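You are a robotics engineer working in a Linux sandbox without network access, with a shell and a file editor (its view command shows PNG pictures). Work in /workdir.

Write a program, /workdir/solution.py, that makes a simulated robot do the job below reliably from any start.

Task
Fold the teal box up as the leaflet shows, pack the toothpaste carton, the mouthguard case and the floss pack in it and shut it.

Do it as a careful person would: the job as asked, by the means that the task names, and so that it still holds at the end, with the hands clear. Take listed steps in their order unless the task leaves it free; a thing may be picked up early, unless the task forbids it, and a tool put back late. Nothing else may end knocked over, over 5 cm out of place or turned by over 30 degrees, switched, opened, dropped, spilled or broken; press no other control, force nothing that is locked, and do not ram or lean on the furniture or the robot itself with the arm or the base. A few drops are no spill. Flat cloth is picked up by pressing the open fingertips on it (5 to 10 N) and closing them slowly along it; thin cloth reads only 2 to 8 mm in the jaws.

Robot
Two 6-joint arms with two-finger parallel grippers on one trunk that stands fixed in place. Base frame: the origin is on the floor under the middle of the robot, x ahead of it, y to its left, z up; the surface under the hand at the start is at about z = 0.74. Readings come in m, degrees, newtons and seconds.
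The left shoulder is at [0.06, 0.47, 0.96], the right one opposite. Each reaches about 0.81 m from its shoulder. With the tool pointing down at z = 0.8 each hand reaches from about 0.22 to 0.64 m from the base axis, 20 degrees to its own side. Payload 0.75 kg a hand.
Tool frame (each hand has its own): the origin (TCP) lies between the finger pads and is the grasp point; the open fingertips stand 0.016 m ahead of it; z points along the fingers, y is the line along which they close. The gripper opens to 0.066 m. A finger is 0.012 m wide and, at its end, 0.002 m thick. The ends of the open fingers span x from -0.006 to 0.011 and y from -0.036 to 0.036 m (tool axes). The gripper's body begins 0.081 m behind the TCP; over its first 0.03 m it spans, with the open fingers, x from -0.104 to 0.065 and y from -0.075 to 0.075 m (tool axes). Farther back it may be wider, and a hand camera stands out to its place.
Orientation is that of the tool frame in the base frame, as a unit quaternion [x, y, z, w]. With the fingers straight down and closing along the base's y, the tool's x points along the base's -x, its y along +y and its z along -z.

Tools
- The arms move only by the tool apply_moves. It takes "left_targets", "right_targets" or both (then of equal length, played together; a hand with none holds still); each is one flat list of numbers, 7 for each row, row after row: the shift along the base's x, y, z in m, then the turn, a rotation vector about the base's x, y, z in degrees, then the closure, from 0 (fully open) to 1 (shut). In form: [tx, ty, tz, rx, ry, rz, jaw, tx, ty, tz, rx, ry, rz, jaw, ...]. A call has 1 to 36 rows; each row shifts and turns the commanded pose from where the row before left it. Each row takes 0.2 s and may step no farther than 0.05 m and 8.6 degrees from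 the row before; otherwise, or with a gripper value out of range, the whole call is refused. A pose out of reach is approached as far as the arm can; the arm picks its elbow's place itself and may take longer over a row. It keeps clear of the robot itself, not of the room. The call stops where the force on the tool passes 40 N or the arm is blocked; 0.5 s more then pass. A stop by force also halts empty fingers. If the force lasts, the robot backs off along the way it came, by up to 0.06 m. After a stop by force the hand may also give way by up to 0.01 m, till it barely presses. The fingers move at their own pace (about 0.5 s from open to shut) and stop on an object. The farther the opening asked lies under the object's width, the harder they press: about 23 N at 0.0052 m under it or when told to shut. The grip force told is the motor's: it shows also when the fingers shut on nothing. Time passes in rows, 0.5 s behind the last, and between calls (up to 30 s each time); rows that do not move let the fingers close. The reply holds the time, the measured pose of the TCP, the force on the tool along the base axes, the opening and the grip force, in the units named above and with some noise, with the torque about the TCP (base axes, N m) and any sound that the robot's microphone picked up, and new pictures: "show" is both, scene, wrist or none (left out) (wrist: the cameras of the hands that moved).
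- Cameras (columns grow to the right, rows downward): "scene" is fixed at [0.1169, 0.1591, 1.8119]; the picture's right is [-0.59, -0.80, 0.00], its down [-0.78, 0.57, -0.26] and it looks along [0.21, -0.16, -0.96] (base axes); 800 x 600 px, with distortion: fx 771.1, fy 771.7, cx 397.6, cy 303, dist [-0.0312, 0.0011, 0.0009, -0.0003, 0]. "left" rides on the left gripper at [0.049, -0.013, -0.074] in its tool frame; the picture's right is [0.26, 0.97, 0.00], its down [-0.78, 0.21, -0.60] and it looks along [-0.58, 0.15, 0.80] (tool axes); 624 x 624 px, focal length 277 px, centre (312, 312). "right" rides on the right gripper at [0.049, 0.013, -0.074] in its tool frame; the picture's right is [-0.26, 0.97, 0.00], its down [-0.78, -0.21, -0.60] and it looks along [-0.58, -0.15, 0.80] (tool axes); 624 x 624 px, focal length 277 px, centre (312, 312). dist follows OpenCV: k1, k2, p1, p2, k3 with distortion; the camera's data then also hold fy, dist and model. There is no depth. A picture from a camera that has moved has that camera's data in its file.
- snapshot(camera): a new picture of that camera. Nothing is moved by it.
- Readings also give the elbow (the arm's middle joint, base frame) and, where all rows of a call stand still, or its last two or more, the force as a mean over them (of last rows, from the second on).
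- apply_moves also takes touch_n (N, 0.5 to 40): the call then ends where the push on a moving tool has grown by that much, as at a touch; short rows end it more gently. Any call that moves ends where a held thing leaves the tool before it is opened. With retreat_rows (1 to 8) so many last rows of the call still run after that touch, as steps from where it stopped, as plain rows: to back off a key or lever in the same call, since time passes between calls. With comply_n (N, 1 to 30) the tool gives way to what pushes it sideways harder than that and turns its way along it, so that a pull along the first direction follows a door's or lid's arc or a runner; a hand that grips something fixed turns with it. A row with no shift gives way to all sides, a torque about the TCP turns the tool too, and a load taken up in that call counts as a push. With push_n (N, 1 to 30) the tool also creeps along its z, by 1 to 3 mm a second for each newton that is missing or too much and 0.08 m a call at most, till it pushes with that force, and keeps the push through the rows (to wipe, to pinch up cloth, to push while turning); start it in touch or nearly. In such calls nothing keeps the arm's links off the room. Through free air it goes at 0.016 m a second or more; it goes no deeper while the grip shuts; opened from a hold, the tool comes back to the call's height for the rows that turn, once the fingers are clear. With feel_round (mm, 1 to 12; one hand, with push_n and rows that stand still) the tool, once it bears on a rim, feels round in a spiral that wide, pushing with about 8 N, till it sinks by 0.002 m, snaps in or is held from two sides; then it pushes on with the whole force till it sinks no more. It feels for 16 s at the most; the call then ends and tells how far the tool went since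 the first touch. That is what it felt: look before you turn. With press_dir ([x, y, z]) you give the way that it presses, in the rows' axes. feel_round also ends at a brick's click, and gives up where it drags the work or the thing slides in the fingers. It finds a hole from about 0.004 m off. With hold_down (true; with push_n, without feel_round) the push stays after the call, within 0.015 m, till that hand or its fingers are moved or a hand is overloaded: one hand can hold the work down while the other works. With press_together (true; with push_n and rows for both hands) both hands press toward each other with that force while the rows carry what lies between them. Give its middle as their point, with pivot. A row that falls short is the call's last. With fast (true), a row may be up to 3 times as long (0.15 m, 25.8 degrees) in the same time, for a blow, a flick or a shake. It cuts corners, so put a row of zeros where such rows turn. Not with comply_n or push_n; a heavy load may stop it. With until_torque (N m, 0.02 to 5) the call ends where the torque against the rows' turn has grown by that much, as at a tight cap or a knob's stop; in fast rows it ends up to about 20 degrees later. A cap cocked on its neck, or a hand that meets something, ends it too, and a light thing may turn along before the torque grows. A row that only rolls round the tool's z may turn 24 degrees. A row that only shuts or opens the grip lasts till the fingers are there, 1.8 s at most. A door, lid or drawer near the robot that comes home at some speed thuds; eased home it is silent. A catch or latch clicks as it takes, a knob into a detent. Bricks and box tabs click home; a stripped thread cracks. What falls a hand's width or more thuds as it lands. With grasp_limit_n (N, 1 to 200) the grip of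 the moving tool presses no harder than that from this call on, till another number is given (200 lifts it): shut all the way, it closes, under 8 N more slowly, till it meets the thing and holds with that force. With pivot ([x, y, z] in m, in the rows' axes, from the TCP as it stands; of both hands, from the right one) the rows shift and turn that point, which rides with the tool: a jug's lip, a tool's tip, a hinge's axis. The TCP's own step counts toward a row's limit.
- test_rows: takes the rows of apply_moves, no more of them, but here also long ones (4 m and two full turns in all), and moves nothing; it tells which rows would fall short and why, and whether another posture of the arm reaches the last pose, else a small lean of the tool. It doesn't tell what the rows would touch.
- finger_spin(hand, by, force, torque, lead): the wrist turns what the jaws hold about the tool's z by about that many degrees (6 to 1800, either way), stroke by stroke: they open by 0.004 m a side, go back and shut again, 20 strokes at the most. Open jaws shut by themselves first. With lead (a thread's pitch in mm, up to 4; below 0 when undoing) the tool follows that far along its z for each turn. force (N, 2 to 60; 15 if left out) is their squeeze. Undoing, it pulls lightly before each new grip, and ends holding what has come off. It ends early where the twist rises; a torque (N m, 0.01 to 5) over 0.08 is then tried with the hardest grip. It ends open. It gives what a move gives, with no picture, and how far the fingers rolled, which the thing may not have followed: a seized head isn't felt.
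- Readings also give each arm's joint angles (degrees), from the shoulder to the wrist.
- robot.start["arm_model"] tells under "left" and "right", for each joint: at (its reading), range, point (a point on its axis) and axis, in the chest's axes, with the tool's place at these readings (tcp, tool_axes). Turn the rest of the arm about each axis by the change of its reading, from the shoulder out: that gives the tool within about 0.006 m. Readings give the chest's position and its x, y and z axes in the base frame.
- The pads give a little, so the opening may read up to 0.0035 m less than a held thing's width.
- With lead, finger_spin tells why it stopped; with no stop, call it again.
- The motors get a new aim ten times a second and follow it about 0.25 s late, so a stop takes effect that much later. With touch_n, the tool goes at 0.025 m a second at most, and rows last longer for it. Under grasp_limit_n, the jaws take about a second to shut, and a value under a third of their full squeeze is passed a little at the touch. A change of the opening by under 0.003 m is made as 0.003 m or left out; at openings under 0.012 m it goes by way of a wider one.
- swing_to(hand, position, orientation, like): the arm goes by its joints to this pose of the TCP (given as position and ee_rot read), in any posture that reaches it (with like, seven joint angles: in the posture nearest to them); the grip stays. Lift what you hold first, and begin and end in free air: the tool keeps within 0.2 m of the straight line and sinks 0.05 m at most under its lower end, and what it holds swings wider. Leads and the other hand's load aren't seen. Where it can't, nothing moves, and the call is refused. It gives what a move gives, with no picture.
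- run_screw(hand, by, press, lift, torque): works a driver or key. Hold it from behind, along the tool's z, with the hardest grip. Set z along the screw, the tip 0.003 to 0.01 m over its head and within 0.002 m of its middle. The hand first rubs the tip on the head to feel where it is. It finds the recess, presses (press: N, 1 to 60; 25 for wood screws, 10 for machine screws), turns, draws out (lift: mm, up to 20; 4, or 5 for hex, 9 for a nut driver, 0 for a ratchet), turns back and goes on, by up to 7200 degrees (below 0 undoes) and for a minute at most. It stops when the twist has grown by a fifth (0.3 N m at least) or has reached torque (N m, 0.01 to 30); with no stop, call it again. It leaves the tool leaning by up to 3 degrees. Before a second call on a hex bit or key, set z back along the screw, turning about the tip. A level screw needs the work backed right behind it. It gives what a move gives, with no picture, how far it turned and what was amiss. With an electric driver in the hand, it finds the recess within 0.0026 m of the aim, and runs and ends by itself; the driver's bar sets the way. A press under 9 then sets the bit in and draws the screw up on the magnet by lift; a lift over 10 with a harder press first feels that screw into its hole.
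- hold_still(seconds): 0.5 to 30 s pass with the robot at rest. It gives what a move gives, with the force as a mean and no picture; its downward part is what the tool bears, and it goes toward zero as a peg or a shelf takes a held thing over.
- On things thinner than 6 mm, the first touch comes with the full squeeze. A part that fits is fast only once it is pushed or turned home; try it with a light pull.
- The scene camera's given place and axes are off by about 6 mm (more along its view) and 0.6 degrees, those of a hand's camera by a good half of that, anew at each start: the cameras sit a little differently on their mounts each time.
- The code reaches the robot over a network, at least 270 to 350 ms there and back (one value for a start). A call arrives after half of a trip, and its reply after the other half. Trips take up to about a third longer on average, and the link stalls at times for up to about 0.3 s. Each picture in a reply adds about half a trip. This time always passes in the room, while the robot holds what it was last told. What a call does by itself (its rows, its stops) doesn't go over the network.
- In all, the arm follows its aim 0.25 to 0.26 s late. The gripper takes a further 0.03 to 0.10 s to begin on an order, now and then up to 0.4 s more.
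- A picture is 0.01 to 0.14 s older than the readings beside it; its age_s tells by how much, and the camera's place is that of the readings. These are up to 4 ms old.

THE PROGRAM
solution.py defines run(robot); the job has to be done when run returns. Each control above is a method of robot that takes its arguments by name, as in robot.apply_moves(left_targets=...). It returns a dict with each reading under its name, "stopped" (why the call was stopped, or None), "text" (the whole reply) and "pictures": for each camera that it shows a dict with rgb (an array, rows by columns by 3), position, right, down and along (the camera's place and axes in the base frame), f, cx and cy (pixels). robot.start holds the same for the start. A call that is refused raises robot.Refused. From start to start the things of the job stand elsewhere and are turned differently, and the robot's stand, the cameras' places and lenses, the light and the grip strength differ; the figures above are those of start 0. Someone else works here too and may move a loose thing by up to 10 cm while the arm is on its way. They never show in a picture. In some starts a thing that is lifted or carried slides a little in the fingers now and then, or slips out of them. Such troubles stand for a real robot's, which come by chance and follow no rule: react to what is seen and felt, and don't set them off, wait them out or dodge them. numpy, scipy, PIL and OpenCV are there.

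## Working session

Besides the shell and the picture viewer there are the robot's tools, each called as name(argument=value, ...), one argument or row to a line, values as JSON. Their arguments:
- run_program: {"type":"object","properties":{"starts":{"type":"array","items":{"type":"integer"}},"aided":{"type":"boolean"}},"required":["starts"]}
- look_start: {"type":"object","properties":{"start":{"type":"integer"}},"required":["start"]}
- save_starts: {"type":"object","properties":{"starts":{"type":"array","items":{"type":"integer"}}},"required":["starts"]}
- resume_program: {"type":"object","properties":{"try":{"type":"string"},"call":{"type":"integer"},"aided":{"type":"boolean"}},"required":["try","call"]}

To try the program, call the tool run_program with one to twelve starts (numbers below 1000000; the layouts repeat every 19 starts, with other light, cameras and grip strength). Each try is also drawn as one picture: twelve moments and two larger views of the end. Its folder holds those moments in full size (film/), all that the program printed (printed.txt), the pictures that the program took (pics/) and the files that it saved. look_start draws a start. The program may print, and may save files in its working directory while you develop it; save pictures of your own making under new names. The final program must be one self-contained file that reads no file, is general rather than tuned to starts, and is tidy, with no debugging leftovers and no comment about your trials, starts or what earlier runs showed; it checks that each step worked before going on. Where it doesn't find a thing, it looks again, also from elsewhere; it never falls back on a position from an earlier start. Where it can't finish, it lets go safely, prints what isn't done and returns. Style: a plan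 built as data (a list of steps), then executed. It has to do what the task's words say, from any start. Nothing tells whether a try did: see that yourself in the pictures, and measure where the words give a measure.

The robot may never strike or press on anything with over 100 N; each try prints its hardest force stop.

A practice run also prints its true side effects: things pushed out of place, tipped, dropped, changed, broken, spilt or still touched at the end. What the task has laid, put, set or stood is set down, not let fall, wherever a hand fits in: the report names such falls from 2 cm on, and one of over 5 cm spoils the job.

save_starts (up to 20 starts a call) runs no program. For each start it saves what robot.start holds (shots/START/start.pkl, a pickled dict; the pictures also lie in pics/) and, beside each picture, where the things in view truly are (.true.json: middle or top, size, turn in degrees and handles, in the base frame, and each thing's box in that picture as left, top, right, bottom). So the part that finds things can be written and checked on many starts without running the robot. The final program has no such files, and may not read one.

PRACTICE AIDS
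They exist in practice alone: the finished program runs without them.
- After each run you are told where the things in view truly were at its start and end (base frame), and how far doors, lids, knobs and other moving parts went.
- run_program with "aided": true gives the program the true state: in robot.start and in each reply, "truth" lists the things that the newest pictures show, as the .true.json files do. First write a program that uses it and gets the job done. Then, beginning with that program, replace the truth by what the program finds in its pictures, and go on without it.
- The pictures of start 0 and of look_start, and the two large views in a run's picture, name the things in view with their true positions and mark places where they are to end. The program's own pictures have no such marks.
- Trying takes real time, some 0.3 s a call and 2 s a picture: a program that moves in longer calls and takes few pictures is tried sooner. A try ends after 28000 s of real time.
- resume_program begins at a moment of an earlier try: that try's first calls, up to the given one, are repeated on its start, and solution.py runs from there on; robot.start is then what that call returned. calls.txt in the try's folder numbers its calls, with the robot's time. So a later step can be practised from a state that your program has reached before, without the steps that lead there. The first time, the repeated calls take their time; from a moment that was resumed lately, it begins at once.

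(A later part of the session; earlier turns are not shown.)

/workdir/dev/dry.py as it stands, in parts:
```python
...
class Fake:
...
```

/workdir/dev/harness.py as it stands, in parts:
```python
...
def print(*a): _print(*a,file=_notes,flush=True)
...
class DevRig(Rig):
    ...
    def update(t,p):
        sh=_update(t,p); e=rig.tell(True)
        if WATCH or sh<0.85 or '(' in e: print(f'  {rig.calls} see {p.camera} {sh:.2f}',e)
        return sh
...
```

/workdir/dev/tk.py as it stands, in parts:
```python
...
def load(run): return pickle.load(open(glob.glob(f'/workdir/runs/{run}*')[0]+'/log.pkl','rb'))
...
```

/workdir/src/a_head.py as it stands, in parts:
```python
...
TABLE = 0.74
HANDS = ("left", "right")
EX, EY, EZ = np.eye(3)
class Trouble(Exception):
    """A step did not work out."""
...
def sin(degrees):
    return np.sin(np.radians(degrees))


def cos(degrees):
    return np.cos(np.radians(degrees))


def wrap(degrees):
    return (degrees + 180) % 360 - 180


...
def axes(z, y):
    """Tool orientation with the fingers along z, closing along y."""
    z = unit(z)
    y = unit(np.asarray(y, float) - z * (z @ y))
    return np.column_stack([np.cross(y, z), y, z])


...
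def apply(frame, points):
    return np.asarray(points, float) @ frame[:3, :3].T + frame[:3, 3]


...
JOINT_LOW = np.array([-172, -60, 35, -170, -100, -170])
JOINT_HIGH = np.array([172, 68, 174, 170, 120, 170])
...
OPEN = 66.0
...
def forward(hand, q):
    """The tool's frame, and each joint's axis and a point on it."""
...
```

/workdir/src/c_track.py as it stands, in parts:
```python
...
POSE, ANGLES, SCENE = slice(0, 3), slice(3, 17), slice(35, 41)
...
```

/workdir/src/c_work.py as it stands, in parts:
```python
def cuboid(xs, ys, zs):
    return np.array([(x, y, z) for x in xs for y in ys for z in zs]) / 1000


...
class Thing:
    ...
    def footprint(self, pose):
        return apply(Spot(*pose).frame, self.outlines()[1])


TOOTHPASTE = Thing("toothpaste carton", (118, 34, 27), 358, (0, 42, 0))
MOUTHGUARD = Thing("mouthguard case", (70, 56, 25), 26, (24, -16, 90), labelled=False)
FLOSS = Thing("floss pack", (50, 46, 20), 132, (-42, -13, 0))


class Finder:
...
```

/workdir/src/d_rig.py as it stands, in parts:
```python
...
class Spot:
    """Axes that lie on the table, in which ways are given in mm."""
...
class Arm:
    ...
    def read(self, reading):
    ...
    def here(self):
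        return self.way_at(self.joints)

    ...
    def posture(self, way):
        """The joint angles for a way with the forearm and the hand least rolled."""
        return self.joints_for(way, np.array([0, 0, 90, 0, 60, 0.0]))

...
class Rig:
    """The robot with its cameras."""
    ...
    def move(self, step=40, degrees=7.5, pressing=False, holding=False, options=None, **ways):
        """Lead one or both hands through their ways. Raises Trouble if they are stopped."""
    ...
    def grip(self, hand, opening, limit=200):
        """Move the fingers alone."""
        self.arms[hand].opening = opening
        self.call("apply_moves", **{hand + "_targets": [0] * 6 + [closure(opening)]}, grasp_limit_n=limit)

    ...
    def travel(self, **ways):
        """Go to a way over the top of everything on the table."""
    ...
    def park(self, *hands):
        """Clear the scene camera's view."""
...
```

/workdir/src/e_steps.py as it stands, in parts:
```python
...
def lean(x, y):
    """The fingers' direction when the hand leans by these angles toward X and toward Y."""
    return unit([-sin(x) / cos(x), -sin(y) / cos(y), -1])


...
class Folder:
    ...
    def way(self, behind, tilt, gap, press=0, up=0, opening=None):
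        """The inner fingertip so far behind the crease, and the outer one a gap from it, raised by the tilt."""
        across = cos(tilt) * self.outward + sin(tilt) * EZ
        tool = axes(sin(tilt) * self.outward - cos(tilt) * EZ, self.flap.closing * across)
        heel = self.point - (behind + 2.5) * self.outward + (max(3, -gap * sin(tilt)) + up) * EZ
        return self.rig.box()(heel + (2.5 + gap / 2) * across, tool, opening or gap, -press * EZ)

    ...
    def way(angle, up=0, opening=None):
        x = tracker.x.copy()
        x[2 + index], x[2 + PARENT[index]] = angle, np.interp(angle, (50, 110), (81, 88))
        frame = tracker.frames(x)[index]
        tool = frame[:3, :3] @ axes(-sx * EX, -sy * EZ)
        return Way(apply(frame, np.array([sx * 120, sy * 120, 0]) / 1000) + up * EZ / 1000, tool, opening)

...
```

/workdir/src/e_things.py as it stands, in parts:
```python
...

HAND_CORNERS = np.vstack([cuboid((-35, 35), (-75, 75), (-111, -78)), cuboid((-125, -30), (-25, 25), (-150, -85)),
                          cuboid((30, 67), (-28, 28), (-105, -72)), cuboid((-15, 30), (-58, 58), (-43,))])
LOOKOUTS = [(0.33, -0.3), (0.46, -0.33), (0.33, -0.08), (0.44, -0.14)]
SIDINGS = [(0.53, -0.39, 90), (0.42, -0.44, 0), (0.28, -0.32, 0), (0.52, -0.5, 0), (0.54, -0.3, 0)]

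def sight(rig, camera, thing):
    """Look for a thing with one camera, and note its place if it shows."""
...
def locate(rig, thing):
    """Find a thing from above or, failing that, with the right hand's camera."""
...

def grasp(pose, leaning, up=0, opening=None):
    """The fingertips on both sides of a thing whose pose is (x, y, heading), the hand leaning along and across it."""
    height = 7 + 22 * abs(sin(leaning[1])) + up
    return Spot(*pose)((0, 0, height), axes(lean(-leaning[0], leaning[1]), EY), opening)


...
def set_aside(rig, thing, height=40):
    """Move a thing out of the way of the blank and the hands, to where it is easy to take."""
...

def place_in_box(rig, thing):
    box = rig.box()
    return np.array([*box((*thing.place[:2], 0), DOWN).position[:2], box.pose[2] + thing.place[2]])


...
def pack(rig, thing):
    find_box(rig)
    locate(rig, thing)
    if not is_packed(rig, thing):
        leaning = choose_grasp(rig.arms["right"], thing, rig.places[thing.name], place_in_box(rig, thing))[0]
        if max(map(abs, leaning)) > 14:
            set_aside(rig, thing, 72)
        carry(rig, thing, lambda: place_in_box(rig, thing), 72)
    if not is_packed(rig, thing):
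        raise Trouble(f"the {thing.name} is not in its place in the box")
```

```bash
cd /workdir && cat dev/harness.py dev/dry.py dev/it3.py dev/it2.py dev/n.sh dev/pic.py dev/f.py dev/c.py dev/w1.py
```

```text
# ---- dev harness
import pickle, base64, copy, zlib, traceback
_notes=open('notes.txt','w')
_print=print
def print(*a): _print(*a,file=_notes,flush=True)
np.set_printoptions(precision=3, suppress=True, linewidth=200)
TRUE={'left side':'near side','right side':'far side','left front ear':'near front ear','right front ear':'far front ear','left back ear':'near back ear','right back ear':'far back ear','front wall':'front wall','wall top':'wall top','inner wall':'inner wall','back wall':'back wall','lid':'lid','left lid wing':'near wing','right lid wing':'far wing','lid flap':'flap'}
SHORT=dict(zip(NAMES[1:],'ns fs nfe ffe nbe fbe front top inner back lid nw fw flap'.split()))
def truth_of(things):
    T={t['name']:t for t in things}
    ang={TRUE[n[9:]]:t['now'] for n,t in T.items() if n[9:] in TRUE}
    b=T.get('teal box')
    return (np.array([*b['centre'][:2],b['yaw'],b['tilt']]) if b else None),ang
def state_of(rig):
    return copy.deepcopy(dict(tracker=rig.tracker.__dict__,arms={h:{k:v for k,v in a.__dict__.items() if k!='tracker'} for h,a in rig.arms.items()},
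        rest={k:v for k,v in rig.__dict__.items() if k not in('robot','tracker','arms','reply','log','marks','calls','seen','known')}))
def restore(rig,st):
    rig.tracker.__dict__.update(st['tracker']); rig.__dict__.update(st['rest'])
    for h,a in rig.arms.items(): a.__dict__.update(st['arms'][h])
_last={}
class DevRig(Rig):
    def __init__(s,robot):
        super().__init__(robot); s.log=[('start',robot.start,None)]; s.marks={}; s.calls=0; s.known={}
    def call(s,control,**a):
        before=state_of(s); r=super().call(control,**a); s.calls+=1; r['args']=(control,a); s.log.append((s.calls,r,before))
        txt=r['text']; s.known.update(truth_of(r.get('truth') or [])[1])
        if r.get('stopped'): print(s.calls,'STOP',r['stopped'][:150])
        if 'out of reach' in txt: print(s.calls,'REACH',txt.split('out of reach')[1].split('\n')[0][35:])
        if r.get('heard'): print(s.calls,'HEARD',r['heard'])
        return r
    def move(s,*a,**k):
        if WATCH: k['options']={**(k.get('options') or {}),'show':'wrist'} if k.get('pressing') else k.get('options')
        ok=super().move(*a,**k)
        if k.get('pressing') and WATCH and getattr(s,'loud',True):
            for h in HANDS:
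                if h in k:
                    arm=s.arms[h]; print(f'  {s.calls} {h[0]} err',(s.box().frame[:3,:3].T@(arm.here().position-arm.way_at(arm.goal).position)*1000).round(1),'F',arm.force.round().astype(int),f'w={arm.width:.1f} f={s.reply[h+"_finger_force"]}',s.tell())
        return ok
    def tell(s,est=False):
        r=s.reply
        p,a=truth_of(r.get('truth') or []); out=''; a=s.known
        if p is not None: out+=(f'd{((s.tracker.x[POSE]-p[:3])*[1000,1000,1]).round(1)}' if est else f'{p}')
        for n in NAMES[1:]:
            if n in a and (abs(a[n]-_last.get(n,0))>1.5 or est and abs(s.tracker.angle(n)-a[n])>4 and s.tracker.doubt(n)<8): out+=f' {SHORT[n]}={a[n]:.0f}'+(f'({s.tracker.angle(n):.0f})' if est and abs(s.tracker.angle(n)-a[n])>1.5 else '')
        if not est: _last.update({n:v for n,v in a.items() if abs(v-_last.get(n,0))>1.5})
        return out
def note(rig,text): 'press' in text and not WATCH or print(' ',rig.calls,text,rig.tell())
def note_thing(rig,camera,thing,pose):
    t=[t for t in rig.reply.get('truth') or [] if t['name']==thing.name]
    if pose is None or not t: return print(' ',rig.calls,camera,thing.name[:5],None if pose is None else pose.round(3))
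    t=t[0]; m=1 if thing.labelled else 2
    print(' ',rig.calls,camera,thing.name[:5],pose.round(3),'d',((pose[:2]-t['centre'][:2])*1000).round(),round(wrap(m*(pose[2]-t['yaw']))/m),*(['tilt',t['tilt']] if t['tilt'] else []))
_update=Tracker.update
def run(robot):
    rig=DevRig(robot); first=0
    def update(t,p):
        sh=_update(t,p); e=rig.tell(True)
        if WATCH or sh<0.85 or '(' in e: print(f'  {rig.calls} see {p.camera} {sh:.2f}',e)
        return sh
    Tracker.update=update
    if RESUME:
        first,rig.calls,st=pickle.loads(zlib.decompress(base64.b64decode(RESUME))); restore(rig,st)
        if 'left_position' in robot.start:
            for a in rig.arms.values(): a.read(robot.start)
    try:
        for i,(f,*a) in list(enumerate(PLAN))[first:LAST]:
            rig.marks[i]=(rig.calls,state_of(rig)); print(f"== {i} {f.__name__} call {rig.calls} t={rig.reply.get('time_s')}")
            for attempt in range(TRIES):
                try: f(rig,*a); break
                except Trouble as e:
                    print(' ',rig.calls,'TROUBLE',str(e)[:80],[t.name for t in traceback.extract_tb(e.__traceback__)][1:4],rig.tell())
                    if attempt==TRIES-1: return
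                    back_off(rig)
        rig.marks[i+1]=(rig.calls,state_of(rig)); print(f"== {i+1} END call {rig.calls}",rig.tracker.x[POSE])
    except Exception: traceback.print_exc(file=_notes,limit=-2); _notes.flush()
    finally:
        pickle.dump(rig.marks,open('marks.pkl','wb')); pickle.dump(rig.log,open('log.pkl','wb'))
"""kinematic dry run: perfect robot, no pictures; reports limits and clearances"""
import sys,glob,itertools
for f in sorted(glob.glob('/workdir/src/?_*.py')): exec(open(f).read())
np.set_printoptions(precision=3, suppress=True, linewidth=200)
BOXES=[(-35,35,-75,75,-111,-78),(-30,30,-38,38,-150,-111),(-125,-30,-25,25,-150,-85),(30,67,-28,28,-105,-72),(-35,35,-35,35,-235,-150)]
def cloud():
    P=[]
    for b in BOXES:
        g=np.array(list(itertools.product(*[np.linspace(b[2*i],b[2*i+1],max(2,int((b[2*i+1]-b[2*i])/12)+1)) for i in range(3)])))
        P.append(g[np.any([(g[:,i]==b[2*i])|(g[:,i]==b[2*i+1]) for i in range(3)],0)])
    return np.vstack(P)/1000
BODY=cloud()
from scipy.spatial import cKDTree
class Fake:
    class Refused(Exception): pass
    def __init__(s):
        s.q={'left':np.array([-51.8,16.3,78.8,0,85.5,-51.8]),'right':np.array([29,16.6,81.3,0,82.8,28.9])}; s.w={h:0.066 for h in HANDS}; s.t=0; s.worst={}; s.start=s.rep(); s.tag=''
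    def rep(s):
        r={"truth":None,"heard":"click","stopped":None,'text':'','time_s':s.t}
        for h in HANDS:
            r[h+'_joint angles']=np.insert(s.q[h]*JOINT_SIGN[h],2,0); r[h+'_position']=forward(h,s.q[h])[0][:3,3]; r[h+'_grip_width']=max(s.w[h],s.least); r[h+'_contact_force']=[0,0,0]; r[h+'_finger_force']=10
        return r
    def note(s,k,v,lim):
        if v<lim and v<s.worst.get(k,(1e9,))[0]: s.worst[k]=(round(float(v),1),s.n)
    n=0; hold=None; lid=None; least=0.003
    def apply_moves(s,left_targets=None,right_targets=None,**kw):
        T={h:np.reshape(v,(-1,7)) for h,v in zip(HANDS,(left_targets,right_targets)) if v is not None}; s.n+=1
        for i in range(len(next(iter(T.values())))):
            s.t+=0.2
            for h in T:
                f=nudged(forward(h,s.q[h])[0],T[h][i,:6]); q=inverse(h,f,s.q[h]); s.note(h[0]+' jump',-np.abs(q-s.q[h]).max(),-20); s.q[h]=q; pinch=kw.get('grasp_limit_n') in (8,12) and T[h][i,6]<1; s.w[h]=s.w[h] if pinch or (s.hold==T[h][i,6]) else 0.066*(1-T[h][i,6]); s.hold=T[h][i,6] if pinch or s.hold==T[h][i,6] else None
                for j in range(6): s.note(f'{h[0]} q{j+1}',min(q[j]-JOINT_LOW[j],JOINT_HIGH[j]-q[j]),4)
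                s.note(h[0]+' sing',abs(q[4]),12)
            P={h:apply(forward(h,s.q[h])[0],BODY) for h in HANDS}
            s.note('hands',cKDTree(P['left']).query(P['right'])[0].min()*1000,40)
            A={h:np.linspace(*forward(h,s.q[h])[2][[2,3]],12) for h in HANDS}
            s.note('forearm',min(cKDTree(P[a]).query(A[b])[0].min() for a,b in (HANDS,HANDS[::-1]))*1000-40,40)
            x=s.rig.tracker.x.copy()
            if s.lid is not None: x[[12,13,16]]=s.lid
            F=s.rig.tracker.frames(x); last=i==len(next(iter(T.values())))-1
            for h in T:
                p=P[h]; s.note(h[0]+' table',(p[:,2].min()-TABLE)*1000,15)
                s.note(h[0]+' plate',np.maximum(p[:,0]-0.18,p[:,2]-0.833).min()*1000,15)
                s.note(h[0]+' leaflet',((0.51-p[:,0])*cos(31)+(p[:,2]-TABLE)*sin(31)).min()*1000,15)
                for k in range(1,15):
                    if (F[k][2,2]<0.95 or F[k][2,3]>TABLE+0.01) and (k<10 or last or s.lid is None):
                        l=(p-F[k][:3,3])@F[k][:3,:3]; s.note(f'{h[0]} {NAMES[k]}',(l@PLANES[k,:,:3].T-PLANES[k,:,3]).max(1).min()*1000,10)
        s.t+=0.85
        if kw.get('grasp_limit_n')==14 and right_targets and right_targets[-1]==1: s.w['right']=0.009
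        return s.rep()
    def hold_still(s,seconds): s.t+=seconds; return s.rep()
STIFFNESS=STIFFNESS*1e6; DEAD_BAND=DEAD_BAND*0; SAG=SAG*0
def look(rig,cam):
    for n in NAMES[1:]: rig.tracker.expect(n,rig.tracker.angle(n),1)
    return 1
Rig.look=look; Rig.picture=lambda *a: None
def find_box(rig,*a,**k): rig.park(*HANDS); look(rig,0)
def note(*a): pass
def truth_of(a): return None,{}
def measure(rig,name,*a):
    rig.park(*HANDS); rig.tracker.expect(name,90,1); return 40 if name=='back wall' else 120
Rig.press=lambda s,**w: s.move(step=4,pressing=True,**{h:[v] for h,v in w.items()})
_on_lid=on_lid
def on_lid(rig,name,point,back,lid,flap=55):
    fake.lid=(back,lid,flap); return _on_lid(rig,name,point,back,lid,flap)
def note_thing(*a): pass
START={'toothpaste carton':(0.43,-0.11,1),'mouthguard case':(0.39,-0.28,-67),'floss pack':(0.48,-0.01,-10)}
def sight(rig,camera,thing):
    rig.places.setdefault(thing.name,np.array(START[thing.name],float)); fake.least=thing.size[1]/1000; return True
_hold=hold_down
def hold_down(*a,**k):
    fake.least=0.003; return _hold(*a,**k)
fake=Fake(); rig=Rig(fake); fake.rig=rig; rig.tracker.x[POSE]=0.35,0.2,-20
def go(steps,quiet=0):
    for i,(f,*a) in enumerate(steps):
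        fake.worst={}; fake.n=0; fake.lid=None; fake.least=0.003
        if f is get_ready: rig.park(*HANDS)
        else: f(rig,*a)
        if i>=quiet: print(i,f.__name__,getattr(a[0],'name','') if a else '',f't={fake.t:.0f}',fake.worst)
if __name__=='__main__': go(PLAN,int(sys.argv[1]) if len(sys.argv)>1 else 0)
import sys; sys.argv=['x']; exec(open('/workdir/dev/dry.py').read().split("if __name__")[0])
import json
def note(rig,t):
    if 'grasp' in t: print('   ',t[6:11],t[t.index('('):],end='')
for s in range(19):
    T={}
    for cam in ('scene','right'): T.update({t['name']:t for t in json.load(open(glob.glob(f'/workdir/shots/{s}/pics/*_{cam}.true.json')[0]))['things']})
    START={n:(*T[n]['centre'][:2],T[n]['yaw']) for n in START}; rig.places={}; fake.worst={}; print(s,end='')
    for th in (TOOTHPASTE,MOUTHGUARD,FLOSS): set_aside(rig,th)
    print('  ',{k:v[0] for k,v in fake.worst.items() if 'leaflet' not in k and not k.endswith(('wall','side','ear','lid','top'))})
import sys,glob,pickle,json,time
for f in sorted(glob.glob('/workdir/src/?_*.py')): exec(open(f).read())
for s in range(19):
    S=pickle.load(open(f'/workdir/shots/{s}/start.pkl','rb')); T={}
    for cam in ('scene','right','left'): T.update({t['name']:t for t in json.load(open(glob.glob(f'/workdir/shots/{s}/pics/*_{cam}.true.json')[0]))['things']})
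    line=f'{s:2}'; t0=time.time()
    for cam in ('scene','right'):
        p=Picture(cam,S['pictures'][cam])
        for th in (TOOTHPASTE,MOUTHGUARD,FLOSS):
            F=Finder(p,p.frame,th); fits=[F.fit([(x,y,a) for a in range(0,360 if th.labelled else 180,20)]) for x,y in F.blobs()]
            fits.sort(key=lambda f:-f[1]); t=T[th.name]
            if not fits: line+=' |'+' '*20; continue
            pose,sh=fits[0]; d=(pose[:2]-t['centre'][:2])*1000; dy=wrap(pose[2]-t['yaw']) if th.labelled else wrap(2*(pose[2]-t['yaw']))/2
            line+=f' |{d[0]:4.0f}{d[1]:4.0f}{dy:5.0f} {sh:4.2f}'+(f'/{fits[1][1]:.1f}' if len(fits)>1 and fits[1][1]>0.25 else '  ')
    print(line,f'{time.time()-t0:.0f}s')
#!/bin/bash
# n.sh [run] : notes of a run (default the last), without box poses
r=${1:-$(ls -d /workdir/runs/* | tail -1 | sed 's/.*\/\([0-9]*\)_.*/\1/')}
for d in /workdir/runs/$r*; do echo "## $(basename $d)"; sed -E 's/\[ *0\.[0-9]+ +-?0\.[0-9]+ +-?[0-9]+\. +0\. +\]//; s/ +/ /g; s/\[ /[/g' $d/notes.txt | cut -c1-${W:-130}; done
"""pic.py cols height  run:call:cam[:l,t,r,b] ...  (cam l/r/s; run may be left out to repeat)"""
import sys,glob,pickle,cv2,numpy as np
sys.path.insert(0,'/workdir/dev')
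from mont import mont
import os
if os.path.exists('/workdir/v/a.png'): os.remove('/workdir/v/a.png')
logs={};ims=[];labs=[];run=None;crop={}
for a in sys.argv[3:]:
    p=a.split(':'); run=p[0] or run; cam={'l':'left','r':'right','s':'scene'}[p[2]]
    if run not in logs: logs[run]=pickle.load(open(sorted(glob.glob(f'/workdir/runs/{run}*'))[0]+'/log.pkl','rb'))
    if len(p)>3: crop[cam]=[int(v) for v in p[3].split(',')]
    for n in p[1].split(','):
        r=[e for e in logs[run] if str(e[0])==n][0][1]; im=r['pictures'][cam]['rgb'][...,::-1]
        if cam in crop: c=crop[cam]; im=im[c[1]:c[3],c[0]:c[2]]
        ims.append(im.copy()); labs.append(f'{run} {n}')
mont(ims,'/workdir/v/a.png',int(sys.argv[1]),int(sys.argv[2]),labs)
"""f.py run first last hand: per call width, finger force, true angles"""
import sys,glob,pickle,numpy as np
np.set_printoptions(precision=1,suppress=True,linewidth=200)
L=pickle.load(open(sorted(glob.glob(f'/workdir/runs/{sys.argv[1]}*'))[0]+'/log.pkl','rb')); h=sys.argv[4]; want=sys.argv[5].split(',')
for n,r,st in L[1:]:
    if int(sys.argv[2])<=n<=int(sys.argv[3]) and h+'_grip_width' in r:
        T={t['name'][9:]:t.get('now') for t in r.get('truth') or []}
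        print(n,f"w={r[h+'_grip_width']*1000:.1f} f={r[h+'_finger_force']}",'p',np.array(r[h+'_position'])*1000,'F',np.round(r[h+'_contact_force']),[T.get(k) for k in want])
"""c.py run first last [hand]: calls in brief"""
import sys,glob,pickle,numpy as np
np.set_printoptions(precision=3,suppress=True,linewidth=200)
L=pickle.load(open(sorted(glob.glob(f'/workdir/runs/{sys.argv[1]}*'))[0]+'/log.pkl','rb'))
for n,r,st in L[1:]:
    if int(sys.argv[2])<=n<=int(sys.argv[3]):
        c,a=r['args']
        for h in ('left','right'):
            if h+'_targets' in a:
                T=np.reshape(a[h+'_targets'],(-1,7))
                print(n,h[0],len(T),'rows p',np.array(r[h+'_position']),'q',np.round(np.delete(r[h+'_joint angles'],2)).astype(int),'F',np.round(r[h+'_contact_force']).astype(int),'w',round(r[h+'_grip_width']*1000,1),(r['stopped'] or '')[:45])
                if len(sys.argv)>4: print((T*[1000,1000,1000,1,1,1,1]).round(1)[:int(sys.argv[4])])
import sys,glob,pickle
for f in sorted(glob.glob('/workdir/src/?_*.py')): exec(open(f).read())
np.set_printoptions(precision=1,suppress=True,linewidth=200)
TRUE={'left side':'near side','right side':'far side','left front ear':'near front ear','right front ear':'far front ear','left back ear':'near back ear','right back ear':'far back ear','front wall':'front wall','wall top':'wall top','inner wall':'inner wall','back wall':'back wall','lid':'lid','left lid wing':'near wing','right lid wing':'far wing','lid flap':'flap'}
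L=pickle.load(open(sorted(glob.glob(f'/workdir/runs/{sys.argv[1]}*'))[0]+'/log.pkl','rb')); h=sys.argv[4]; panel=NAMES.index(sys.argv[5])
known={}
for (n,r,_),(_,_,st) in zip(L[1:],L[2:]):
    for t in r.get('truth') or []:
        if t['name'][9:] in TRUE: known[TRUE[t['name'][9:]]]=t['now']
    if int(sys.argv[2])<=n<=int(sys.argv[3]) and h+'_position' in r:
        T=Tracker(); T.__dict__.update(st['tracker']); x=T.x.copy()
        for k,v in known.items(): x[2+NAMES.index(k)]=v
        F=T.frames(x)[panel]; tip=apply(T.tool(h),FINGERTIP); goal=apply(T.tool(h,st['arms'][h]['goal']),FINGERTIP)
        print(n,'on panel',(tip-F[:3,3])@F[:3,:3]*1000,'lag',(goal-tip)*1000,'F',np.round(r[h+'_contact_force']),'b,l',known.get('back wall'),known.get('lid'),'w',r[h+'_grip_width']*1000,r[h+'_finger_force'])
```

```bash
cd /workdir && cat > dev/it3.py <<'EOF'
import sys; A=sys.argv[1:]; sys.argv=['x']; exec(open('/workdir/dev/dry.py').read().split("if __name__")[0])
import json
def note(rig,t):
    if 'grasp' in t: print('  ',t[6:11],np.round(rig.places[[n for n in START if n[:5]==t[6:11]][0]],2).tolist(),t[t.index('('):],end='')
for s in (map(int,A) if A else range(19)):
    T={}
    for cam in ('scene','right'): T.update({t['name']:t for t in json.load(open(glob.glob(f'/workdir/shots/{s}/pics/*_{cam}.true.json')[0]))['things']})
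    fake=Fake(); rig=Rig(fake); fake.rig=rig; rig.tracker.x[POSE]=0.35,0.2,-20
    START={n:(*T[n]['centre'][:2],T[n]['yaw']) for n in START}; rig.places={}; rig.park(*HANDS); fake.worst={}; print(s,end='')
    for th in (TOOTHPASTE,MOUTHGUARD,FLOSS): set_aside(rig,th)
    print('\n       ',{k:v for k,v in fake.worst.items() if 'leaflet' not in k and not k.endswith(('wall','side','ear','lid','top'))})
EOF
python3 dev/it3.py
```

```text
0   tooth [0.25, -0.14, -16.0] (-7, 0) 0 180   mouth [0.49, -0.26, 124.0] (0, 0) 180 0   floss [0.43, -0.16, -126.0] (0, 0) 90 0
        {}
1   tooth [0.46, -0.17, -1.0] (14, 0) 0 0   mouth [0.34, -0.14, -31.0] (0, 0) 0 0   floss [0.53, -0.02, 177.0] (14, -12) 180 0
        {'r q3': (-2.8, 23), 'r q2': (3.9, 25), 'r sing': (2.9, 29), 'r jump': (-62.4, 30), 'r plate': (11.8, 28)}
2   tooth [0.44, -0.1, -7.0] (7, 0) 0 0   mouth [0.41, -0.2, 62.0] (0, 0) 0 0   floss [0.53, -0.23, -80.0] (0, 0) 180 0
        {}
3   tooth [0.36, -0.01, -19.0] (0, 0) 0 180   mouth [0.34, -0.1, -39.0] (0, 0) 0 0   floss [0.5, -0.03, 81.0] (14, 0) 0 0
        {'r jump': (-21.5, 22), 'r q3': (-5.5, 22), 'r q2': (3.0, 25), 'r plate': (13.5, 30)}
4   tooth [0.55, -0.02, 20.0] (28, 0) 0 0   mouth [0.35, -0.22, -106.0] (0, 0) 180 0   floss [0.44, -0.21, -100.0] (0, 0) 180 0
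        {}
5   tooth [0.45, -0.31, 77.0] (0, 0) 0 0   mouth [0.36, -0.17, -158.0] (0, 0) 180 0   floss [0.45, -0.06, -114.0] (0, 0) 180 0
        {}
6   tooth [0.38, 0.0, 25.0] (0, 0) 0 180   mouth [0.23, -0.11, -64.0] (42, 0) 180 0   floss [0.5, 0.05, -82.0] (21, -20) 90 0
        {'r plate': (1.6, 28), 'r q6': (-142.0, 28), 'r q4': (-167.2, 29), 'r jump': (-57.6, 21), 'r sing': (2.6, 21), 'r q3': (-23.8, 23), 'r q2': (-1.2, 23), 'r q5': (-0.0, 23)}
7   tooth [0.29, -0.04, -143.0] (0, 0) 180 180   mouth [0.42, -0.15, 56.0] (0, 0) 0 0   floss [0.5, -0.06, 111.0] (14, 0) 270 0
        {'r plate': (13.5, 30)}
8   tooth [0.63, -0.1, 74.0] (28, 12) 0 0   mouth [0.54, -0.12, -80.0] (7, 0) 180 0   floss [0.46, -0.17, -86.0] (0, 0) 180 0
        {'r q3': (-8.5, 12), 'r q2': (2.8, 15), 'r jump': (-23.9, 12)}
9   tooth [0.32, -0.03, -113.0] (0, 0) 180 0   mouth [0.45, -0.09, -172.0] (7, 0) 180 0   floss [0.47, 0.07, -24.0] (28, 0) 90 180
        {}
10   tooth [0.27, -0.09, -38.0] (0, 0) 0 180   mouth [0.39, -0.18, -118.0] (0, 0) 180 0   floss [0.46, -0.06, 105.0] (0, 0) 0 0
        {}
11   tooth [0.43, -0.11, 1.0] (7, 0) 0 0   mouth [0.39, -0.28, -67.0] (0, 0) 180 0   floss [0.48, -0.01, -10.0] (14, 0) 90 0
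        {'r q3': (1.5, 23), 'r plate': (13.5, 30)}
12   tooth [0.32, -0.11, -42.0] (0, 0) 180 0   mouth [0.31, -0.27, 175.0] (0, 0) 180 0   floss [0.46, -0.12, 171.0] (0, 0) 270 0
        {}
13   tooth [0.36, -0.02, -157.0] (0, 0) 180 180   mouth [0.4, -0.22, -10.0] (0, 0) 0 0   floss [0.5, -0.12, -171.0] (0, 0) 270 0
        {}
14   tooth [0.31, -0.08, -24.0] (0, 0) 180 0   mouth [0.49, -0.26, -143.0] (7, 0) 180 0   floss [0.49, -0.06, 40.0] (7, 0) 0 0
        {}
15   tooth [0.27, -0.09, -45.0] (0, 0) 180 0   mouth [0.53, -0.02, -107.0] (28, 0) 180 0   floss [0.49, -0.19, 154.0] (0, 0) 270 0
        {'r plate': (11.5, 6), 'r sing': (3.1, 20), 'r jump': (-45.5, 20)}
16   tooth [0.51, -0.2, -40.0] (0, 0) 180 0   mouth [0.38, -0.25, 115.0] (0, 0) 0 0   floss [0.35, -0.1, 156.0] (0, 0) 180 0
        {}
17   tooth [0.23, -0.23, 95.0] (0, -6) 0 0   mouth [0.38, -0.27, -102.0] (0, 0) 180 0   floss [0.42, -0.18, -33.0] (0, 0) 0 0
        {}
18   tooth [0.37, -0.14, 19.0] (0, 0) 0 180   mouth [0.44, -0.23, 106.0] (0, 0) 0 0   floss [0.52, -0.1, -11.0] (7, 0) 90 0
        {}
```

```bash
cd /workdir && python3 - <<'EOF'
s=open('src/e_things.py').read()
a=s.index('def grasp('); b=s.index('def place_in_box')
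new='''def grasp(pose, leaning, up=0, opening=None, back=0):
    """The fingertips on both sides of a thing whose pose is (x, y, heading), the hand leaning along and across it."""
    along = lean(-leaning[0], leaning[1])
    height = 7 + 22 * abs(sin(leaning[1])) + up
    return Spot(*pose)(height * EZ + back * along / along[2], axes(along, EY), opening)


def strain(arm, way):
    """How near a way brings the joints to their ends, and the hand to the table, the robot or what stands behind."""
    joints = arm.posture(way)
    x, _, z = apply(forward(arm.hand, joints)[0], HAND_CORNERS).T
    behind = max(0.51, way.position[0] + 0.05)
    room = 1000 * np.min([z - TABLE - 0.015, x - np.interp(z, (0.825, 0.84), (0.175, 0.145)),
                          (behind - x) * cos(31) + (z - TABLE) * sin(31)])
    play = np.r_[joints - JOINT_LOW, JOINT_HIGH - joints, joints[4] - 15, joints[2] - 40].min()
    return 6 * max(0, 14 - room) + 12 * max(0, 5 - play) + max(0, abs(joints[5]) - 100)


def choose_grasp(arm, thing, pose, goals):
    """The easiest leaning of the hand, its turn against the thing, and its place and heading at one of the goals."""
    choices = []
    for leaning in ((along, across) for along in range(-14, 43, 7) for across in (0, -6, 6, -12, 12, -20, 20)):
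        takes = [(turned, max(strain(arm, grasp(pose + EZ * turned, leaning, up)) for up in (0, 40)))
                 for turned in range(0, 360, 90 if thing.size[0] < OPEN - 10 else 180)]
        puts = [(goal + EZ * turned, 8 * rank + strain(arm, grasp(goal + EZ * turned, leaning)))
                for rank, goal in enumerate(goals) for turned in (0, 180)]
        cost = abs(leaning[0]) + abs(leaning[1]) * (1 + thing.size[1] / 25)
        choices += [(cost + take[1] + put[1] + swing / 30, leaning, take[0], put[0]) for take in takes for put in puts
                    if (swing := abs(wrap(put[0][2] - pose[2] - take[0]))) < 135]
    return min(choices, key=lambda choice: choice[0])[1:]


def carry(rig, thing, goals, height):
    """Pick a thing up and set it down at one of the goals (x, y, heading), passing so high over the table."""
    arm, top = rig.arms["right"], thing.size[2] + 3
    for _ in range(2):
        leaning, take, end = choose_grasp(arm, thing, rig.places[thing.name], goals())
        rig.travel(right=grasp(rig.places[thing.name] + EZ * take, leaning, top, OPEN, 115 - top))
        if not sight(rig, "right", thing):
            raise Trouble(f"the {thing.name} is not where it was")
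    pose, width = rig.places[thing.name], thing.size[take % 180 == 0]
    note(rig, f"grasp {thing.name} {leaning} {take} {end}")
    for back in (35, 0):
        rig.move(step=15, right=[grasp(pose + EZ * take, leaning, top, min(OPEN, width + 20), back)])
        if not sight(rig, "right", thing) or np.abs(wrap(rig.places[thing.name] - pose) * [50, 50, 0.07]).max() > 1:
            raise Trouble(f"the {thing.name} has moved")
        pose = rig.places[thing.name]
    rig.move(step=12, right=[grasp(pose + EZ * take, leaning, up) for up in (top, 0)])
    rig.grip("right", 0, 8)
    note(rig, f"holds {arm.width:.1f} {arm.squeeze}")
    if not 0.7 * width < arm.width < width + 6:
        raise Trouble(f"the {thing.name} is not between the fingers")
    floor = 3 * (height > 50)
    rig.move(step=20, degrees=6, holding=True, right=[grasp(pose + EZ * take, leaning, height), grasp(end, leaning, height)])
    if arm.width < 0.7 * width:
        raise Trouble(f"the {thing.name} has slipped out")
    rig.move(step=10, holding=True, right=[grasp(end, leaning, floor - 1)])
    note(rig, f"down {arm.width:.1f} {arm.squeeze} lag {(grasp(end, leaning, floor - 1).position - arm.here().position) * 1000}")
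    rig.grip("right", min(OPEN, arm.width + 10))
    rig.move(step=15, right=[grasp(end, leaning, 62), grasp(end, leaning, 85, OPEN)])
    rig.places[thing.name] = end - EZ * take
    if not sight(rig, "right", thing):
        raise Trouble(f"the {thing.name} is not where it was put")


def is_aside(thing, pose):
    x, y, _ = thing.footprint(pose).T
    return np.all((0.24 < x) & (x < 0.59) & (y < np.where((0.325 < x) & (x < 0.48), -0.385, -0.26)))


def set_aside(rig, thing, height=40):
    """Move a thing out of the way of the blank and the hands, to where it is easy to take."""
    for other in THINGS:
        if other is thing or other.name not in rig.places:
            locate(rig, other)
    if is_aside(thing, rig.places[thing.name]):
        return
    others = np.vstack([[*other.footprint(rig.places[other.name]), rig.places[other.name]]
                        for other in THINGS if other is not thing])[:, :2]
    free = [siding for siding in np.array(SIDINGS) if is_aside(thing, siding) and
            np.linalg.norm(others[:, None] - [*thing.footprint(siding)[:, :2], siding[:2]], axis=2).min() > 0.035]
    if not free:
        raise Trouble(f"there is no room to put the {thing.name} aside")
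    note(rig, f"free {len(free)}")
    carry(rig, thing, lambda: free, height)


'''
s=s[:a]+new+s[b:]
s=s.replace("place_in_box(rig, thing))[0]\n","[place_in_box(rig, thing)])[0]\n").replace("lambda: place_in_box(rig, thing), 72","lambda: [place_in_box(rig, thing)], 72")
open('src/e_things.py','w').write(s)
s=open('src/c_work.py').read()
s=s.replace('''(-42, -13, 0))
''','''(-42, -13, 0))
THINGS = (TOOTHPASTE, MOUTHGUARD, FLOSS)
''')
open('src/c_work.py','w').write(s)
s=open('dev/it3.py').read()
s=s.replace("    if 'grasp' in t:","    if 'free' in t: print(' ',t[5:],end='')\n    if 'grasp' in t:").replace("np.round(rig.places[[n for n in START if n[:5]==t[6:11]][0]],2).tolist(),","").replace("print('\\n       ',","print(' ',")
open('dev/it3.py','w').write(s)
EOF
time python3 dev/it3.py | sed -E 's/ +/ /g'
```

```text
0 3 tooth (0, 0) 0 [ 0.53 -0.39 270. ] 2 mouth (0, 0) 180 [ 0.42 -0.44 0. ] 1 floss (0, 0) 90 [ 0.28 -0.32 0. ] {'r plate': (4.6, 6)}
1 3 tooth (14, 0) 0 [ 0.53 -0.39 90. ] 2 mouth (0, 0) 0 [ 0.42 -0.44 0. ] 1 floss (21, 12) 270 [ 0.28 -0.32 0. ] {'r plate': (0.7, 32)}
2 3 tooth (7, 0) 0 [ 0.53 -0.39 90. ] 2 mouth (0, 0) 0 [ 0.42 -0.44 0. ] 1 floss (0, 0) 180 [ 0.28 -0.32 0. ] {}
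3 3 tooth (0, 0) 0 [ 0.53 -0.39 270. ] 2 mouth (0, 0) 0 [ 0.42 -0.44 0. ] 1 floss (14, 6) 0 [ 0.28 -0.32 0. ] {'r plate': (12.9, 31)}
4 3 tooth (28, 0) 0 [ 0.53 -0.39 90. ] 2 mouth (0, 0) 180 [ 0.42 -0.44 0. ] 1 floss (0, 0) 180 [ 0.28 -0.32 0. ] {}
5 3 tooth (0, 0) 0 [ 0.53 -0.39 90. ] 2 mouth (0, 0) 180 [ 0.42 -0.44 0. ] 1 floss (0, 0) 180 [ 0.28 -0.32 0. ] {}
6 3 tooth (0, 0) 0 [ 0.53 -0.39 90. ] 2 mouth (7, -12) 180 [ 0.42 -0.44 0. ] 1 floss (21, 20) 180 [ 0.28 -0.32 0. ] {'r q2': (3.7, 29), 'r plate': (1.6, 31)}
7 3 tooth (0, 0) 180 [ 0.53 -0.39 90. ] 2 mouth (0, 0) 0 [ 0.42 -0.44 0. ] 1 floss (7, 6) 0 [ 0.28 -0.32 0. ] {}
8 3 tooth (28, 20) 0 [ 0.42 -0.44 0. ] 2 mouth (-14, 0) 0 [ 0.28 -0.32 0. ] 1 floss (14, 0) 90 [ 0.54 -0.3 0. ] {}
9 3 tooth (0, 0) 180 [ 0.53 -0.39 90. ] 2 mouth (7, 0) 180 [ 0.42 -0.44 0. ] 1 floss (28, 0) 90 [ 0.28 -0.32 180. ] {}
10 3 tooth (0, 0) 0 [ 0.53 -0.39 270. ] 2 mouth (0, 0) 180 [ 0.42 -0.44 0. ] 1 floss (0, 0) 0 [ 0.28 -0.32 0. ] {}
11 3 tooth (7, 0) 0 [ 0.53 -0.39 90. ] 2 mouth (0, 0) 0 [ 0.42 -0.44 0. ] 1 floss (14, 6) 90 [ 0.28 -0.32 0. ] {'r plate': (12.9, 31)}
12 3 tooth (0, 0) 0 [ 0.53 -0.39 270. ] 2 mouth (0, 0) 180 [ 0.42 -0.44 0. ] 1 floss (0, 0) 270 [ 0.28 -0.32 0. ] {}
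13 3 tooth (0, 0) 180 [ 0.53 -0.39 90. ] 2 mouth (0, 0) 0 [ 0.42 -0.44 0. ] 1 floss (0, 0) 270 [ 0.28 -0.32 0. ] {}
14 3 tooth (0, 0) 0 [ 0.53 -0.39 270. ] 2 mouth (7, 0) 180 [ 0.42 -0.44 0. ] 1 floss (0, -6) 270 [ 0.28 -0.32 0. ] {}
15 3 tooth (0, 0) 180 [ 0.53 -0.39 90. ] 2 mouth (21, 6) 180 [ 0.28 -0.32 0. ] 1 floss (0, 0) 270 [ 0.42 -0.44 0. ] {'r plate': (2.6, 21)}
16 3 tooth (0, 0) 180 [ 0.53 -0.39 90. ] 2 mouth (0, 0) 180 [ 0.42 -0.44 0. ] 1 floss (0, 0) 180 [ 0.28 -0.32 0. ] {}
17 3 tooth (0, -20) 0 [ 0.42 -0.44 0. ] 2 mouth (0, 0) 180 [ 0.28 -0.32 0. ] 1 floss (14, 0) 0 [ 0.54 -0.3 0. ] {}
18 3 tooth (0, 0) 0 [ 0.53 -0.39 90. ] 2 mouth (0, 0) 0 [ 0.42 -0.44 0. ] 1 floss (0, 6) 90 [ 0.28 -0.32 0. ] {}
real	0m20.663s
user	0m20.760s
sys	0m0.060s
```

```bash
cd /workdir && python3 - <<'EOF'
import json,glob,collections
import numpy as np
D=collections.defaultdict(list)
for s in range(19):
    T={}
    for cam in ('scene','right','left'): T.update({t['name']:t for t in json.load(open(glob.glob(f'shots/{s}/pics/*_{cam}.true.json')[0]))['things']})
    for n,t in T.items():
        if not n.startswith('teal') and 'centre' in t and n[:5] not in ('tooth','mouth','floss'): D[n].append((s,*np.round(t['centre'],2).tolist(),t.get('yaw'),t.get('size')))
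for n,v in D.items():
    print(n,v[0][-1]); print('  ',' '.join(f'{a[0]}:({a[1]},{a[2]},{a[4]:.0f})' for a in v))
EOF
```

```text
new sieve [0.066, 0.066, 0.052]
   8:(0.35,-0.65,-90)
leaflet [0.42, 0.193, 0.265]
   11:(0.73,0.07,-83)
```

View /workdir/start0/pics/000_scene.png

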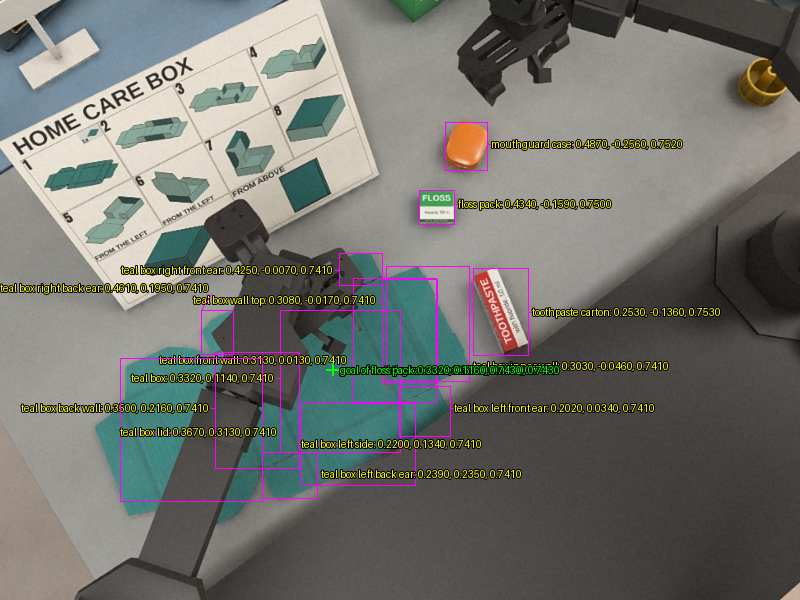

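```bash
cd /workdir && python3 - <<'EOF'
s=open('src/e_things.py').read()
s=s.replace("x - np.interp(z, (0.825, 0.84), (0.175, 0.145)),","x - 0.135, np.maximum(x - 0.18, z - 0.833),")
s=s.replace("(0.28, -0.32, 0), (0.52, -0.5, 0), (0.54, -0.3, 0)]","(0.3, -0.33, 90), (0.52, -0.51, 0), (0.54, -0.3, 0)]")
s=s.replace("(0.325 < x) & (x < 0.48)","(0.335 < x) & (x < 0.475)")
s=s.replace("cuboid((-35, 35), (-75, 75), (-111, -78))","cuboid((-35, 35), (-75, 0, 75), (-111, -78))")
open('src/e_things.py','w').write(s)
EOF
python3 dev/it3.py | sed -E 's/ +/ /g; s/\[ 0.53 -0.39 [0-9. ]*\]/A/g; s/\[ 0.42 -0.44 [0-9. ]*\]/B/g; s/\[ 0.3 -0.33 [0-9. ]*\]/C/g'; python3 dev/dry.py 19
```

```text
0 4 tooth (-7, 0) 0 A 2 mouth (0, 0) 180 B 2 floss (0, 0) 180 C {}
1 4 tooth (14, 0) 0 A 2 mouth (0, 0) 0 B 2 floss (21, -12) 180 [ 0.52 -0.51 0. ] {}
2 4 tooth (7, 0) 0 A 2 mouth (0, 0) 0 B 2 floss (0, 0) 180 C {}
3 4 tooth (0, 0) 0 A 2 mouth (0, 0) 0 B 2 floss (14, 6) 0 [ 0.52 -0.51 0. ] {}
4 3 tooth (28, 0) 0 A 2 mouth (0, 0) 180 B 2 floss (0, 0) 180 C {}
5 4 tooth (0, 0) 0 A 2 mouth (0, 0) 180 B 2 floss (0, 0) 180 C {}
6 4 tooth (0, 0) 0 A 2 mouth (14, -12) 180 B 2 floss (28, -20) 90 [ 0.52 -0.51 0. ] {}
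7 4 tooth (0, 0) 180 A 2 mouth (0, 0) 0 B 2 floss (14, 0) 270 C {}
8 4 tooth (28, 20) 0 B 2 mouth (14, 0) 180 C 1 floss (14, 0) 90 [ 0.54 -0.3 0. ] {}
9 4 tooth (0, 0) 180 A 2 mouth (7, 0) 180 B 2 floss (28, 20) 90 [ 0.52 -0.51 0. ] {}
10 4 tooth (0, 0) 0 A 2 mouth (0, 0) 180 B 2 floss (0, 0) 0 C {}
11 4 tooth (7, 0) 0 A 2 mouth (0, 0) 0 B 2 floss (14, 0) 90 C {}
12 3 tooth (0, 0) 0 A 2 mouth (0, 0) 180 B 2 floss (0, 0) 270 C {}
13 4 tooth (0, 0) 180 A 2 mouth (0, 0) 0 B 2 floss (0, 0) 270 C {}
14 4 tooth (0, 0) 0 A 2 mouth (7, 0) 180 B 2 floss (7, 0) 0 C {}
15 4 tooth (0, 0) 0 A 2 mouth (14, 20) 180 B 2 floss (0, 0) 270 C {}
16 4 tooth (0, 0) 180 A 2 mouth (0, 0) 180 B 2 floss (0, 0) 270 C {}
17 4 tooth (0, -20) 0 B 2 mouth (0, 0) 180 C 1 floss (14, 0) 0 [ 0.54 -0.3 0. ] {}
18 4 tooth (0, 0) 0 A 2 mouth (0, 0) 0 B 2 floss (7, 0) 90 C {}
19 fold_up near wing t=837 {'l far wing': (3.8, 54)}
20 slide_box  t=852 {}
21 raise_back_wall  t=890 {'hands': (27.5, 12), 'forearm': (36.1, 12), 'l flap': (6.5, 12)}
22 pack toothpaste carton t=912 {'r leaflet': (-29.4, 6)}
23 pack mouthguard case t=938 {}
24 pack floss pack t=963 {}
25 shut_lid  t=1067 {}
```

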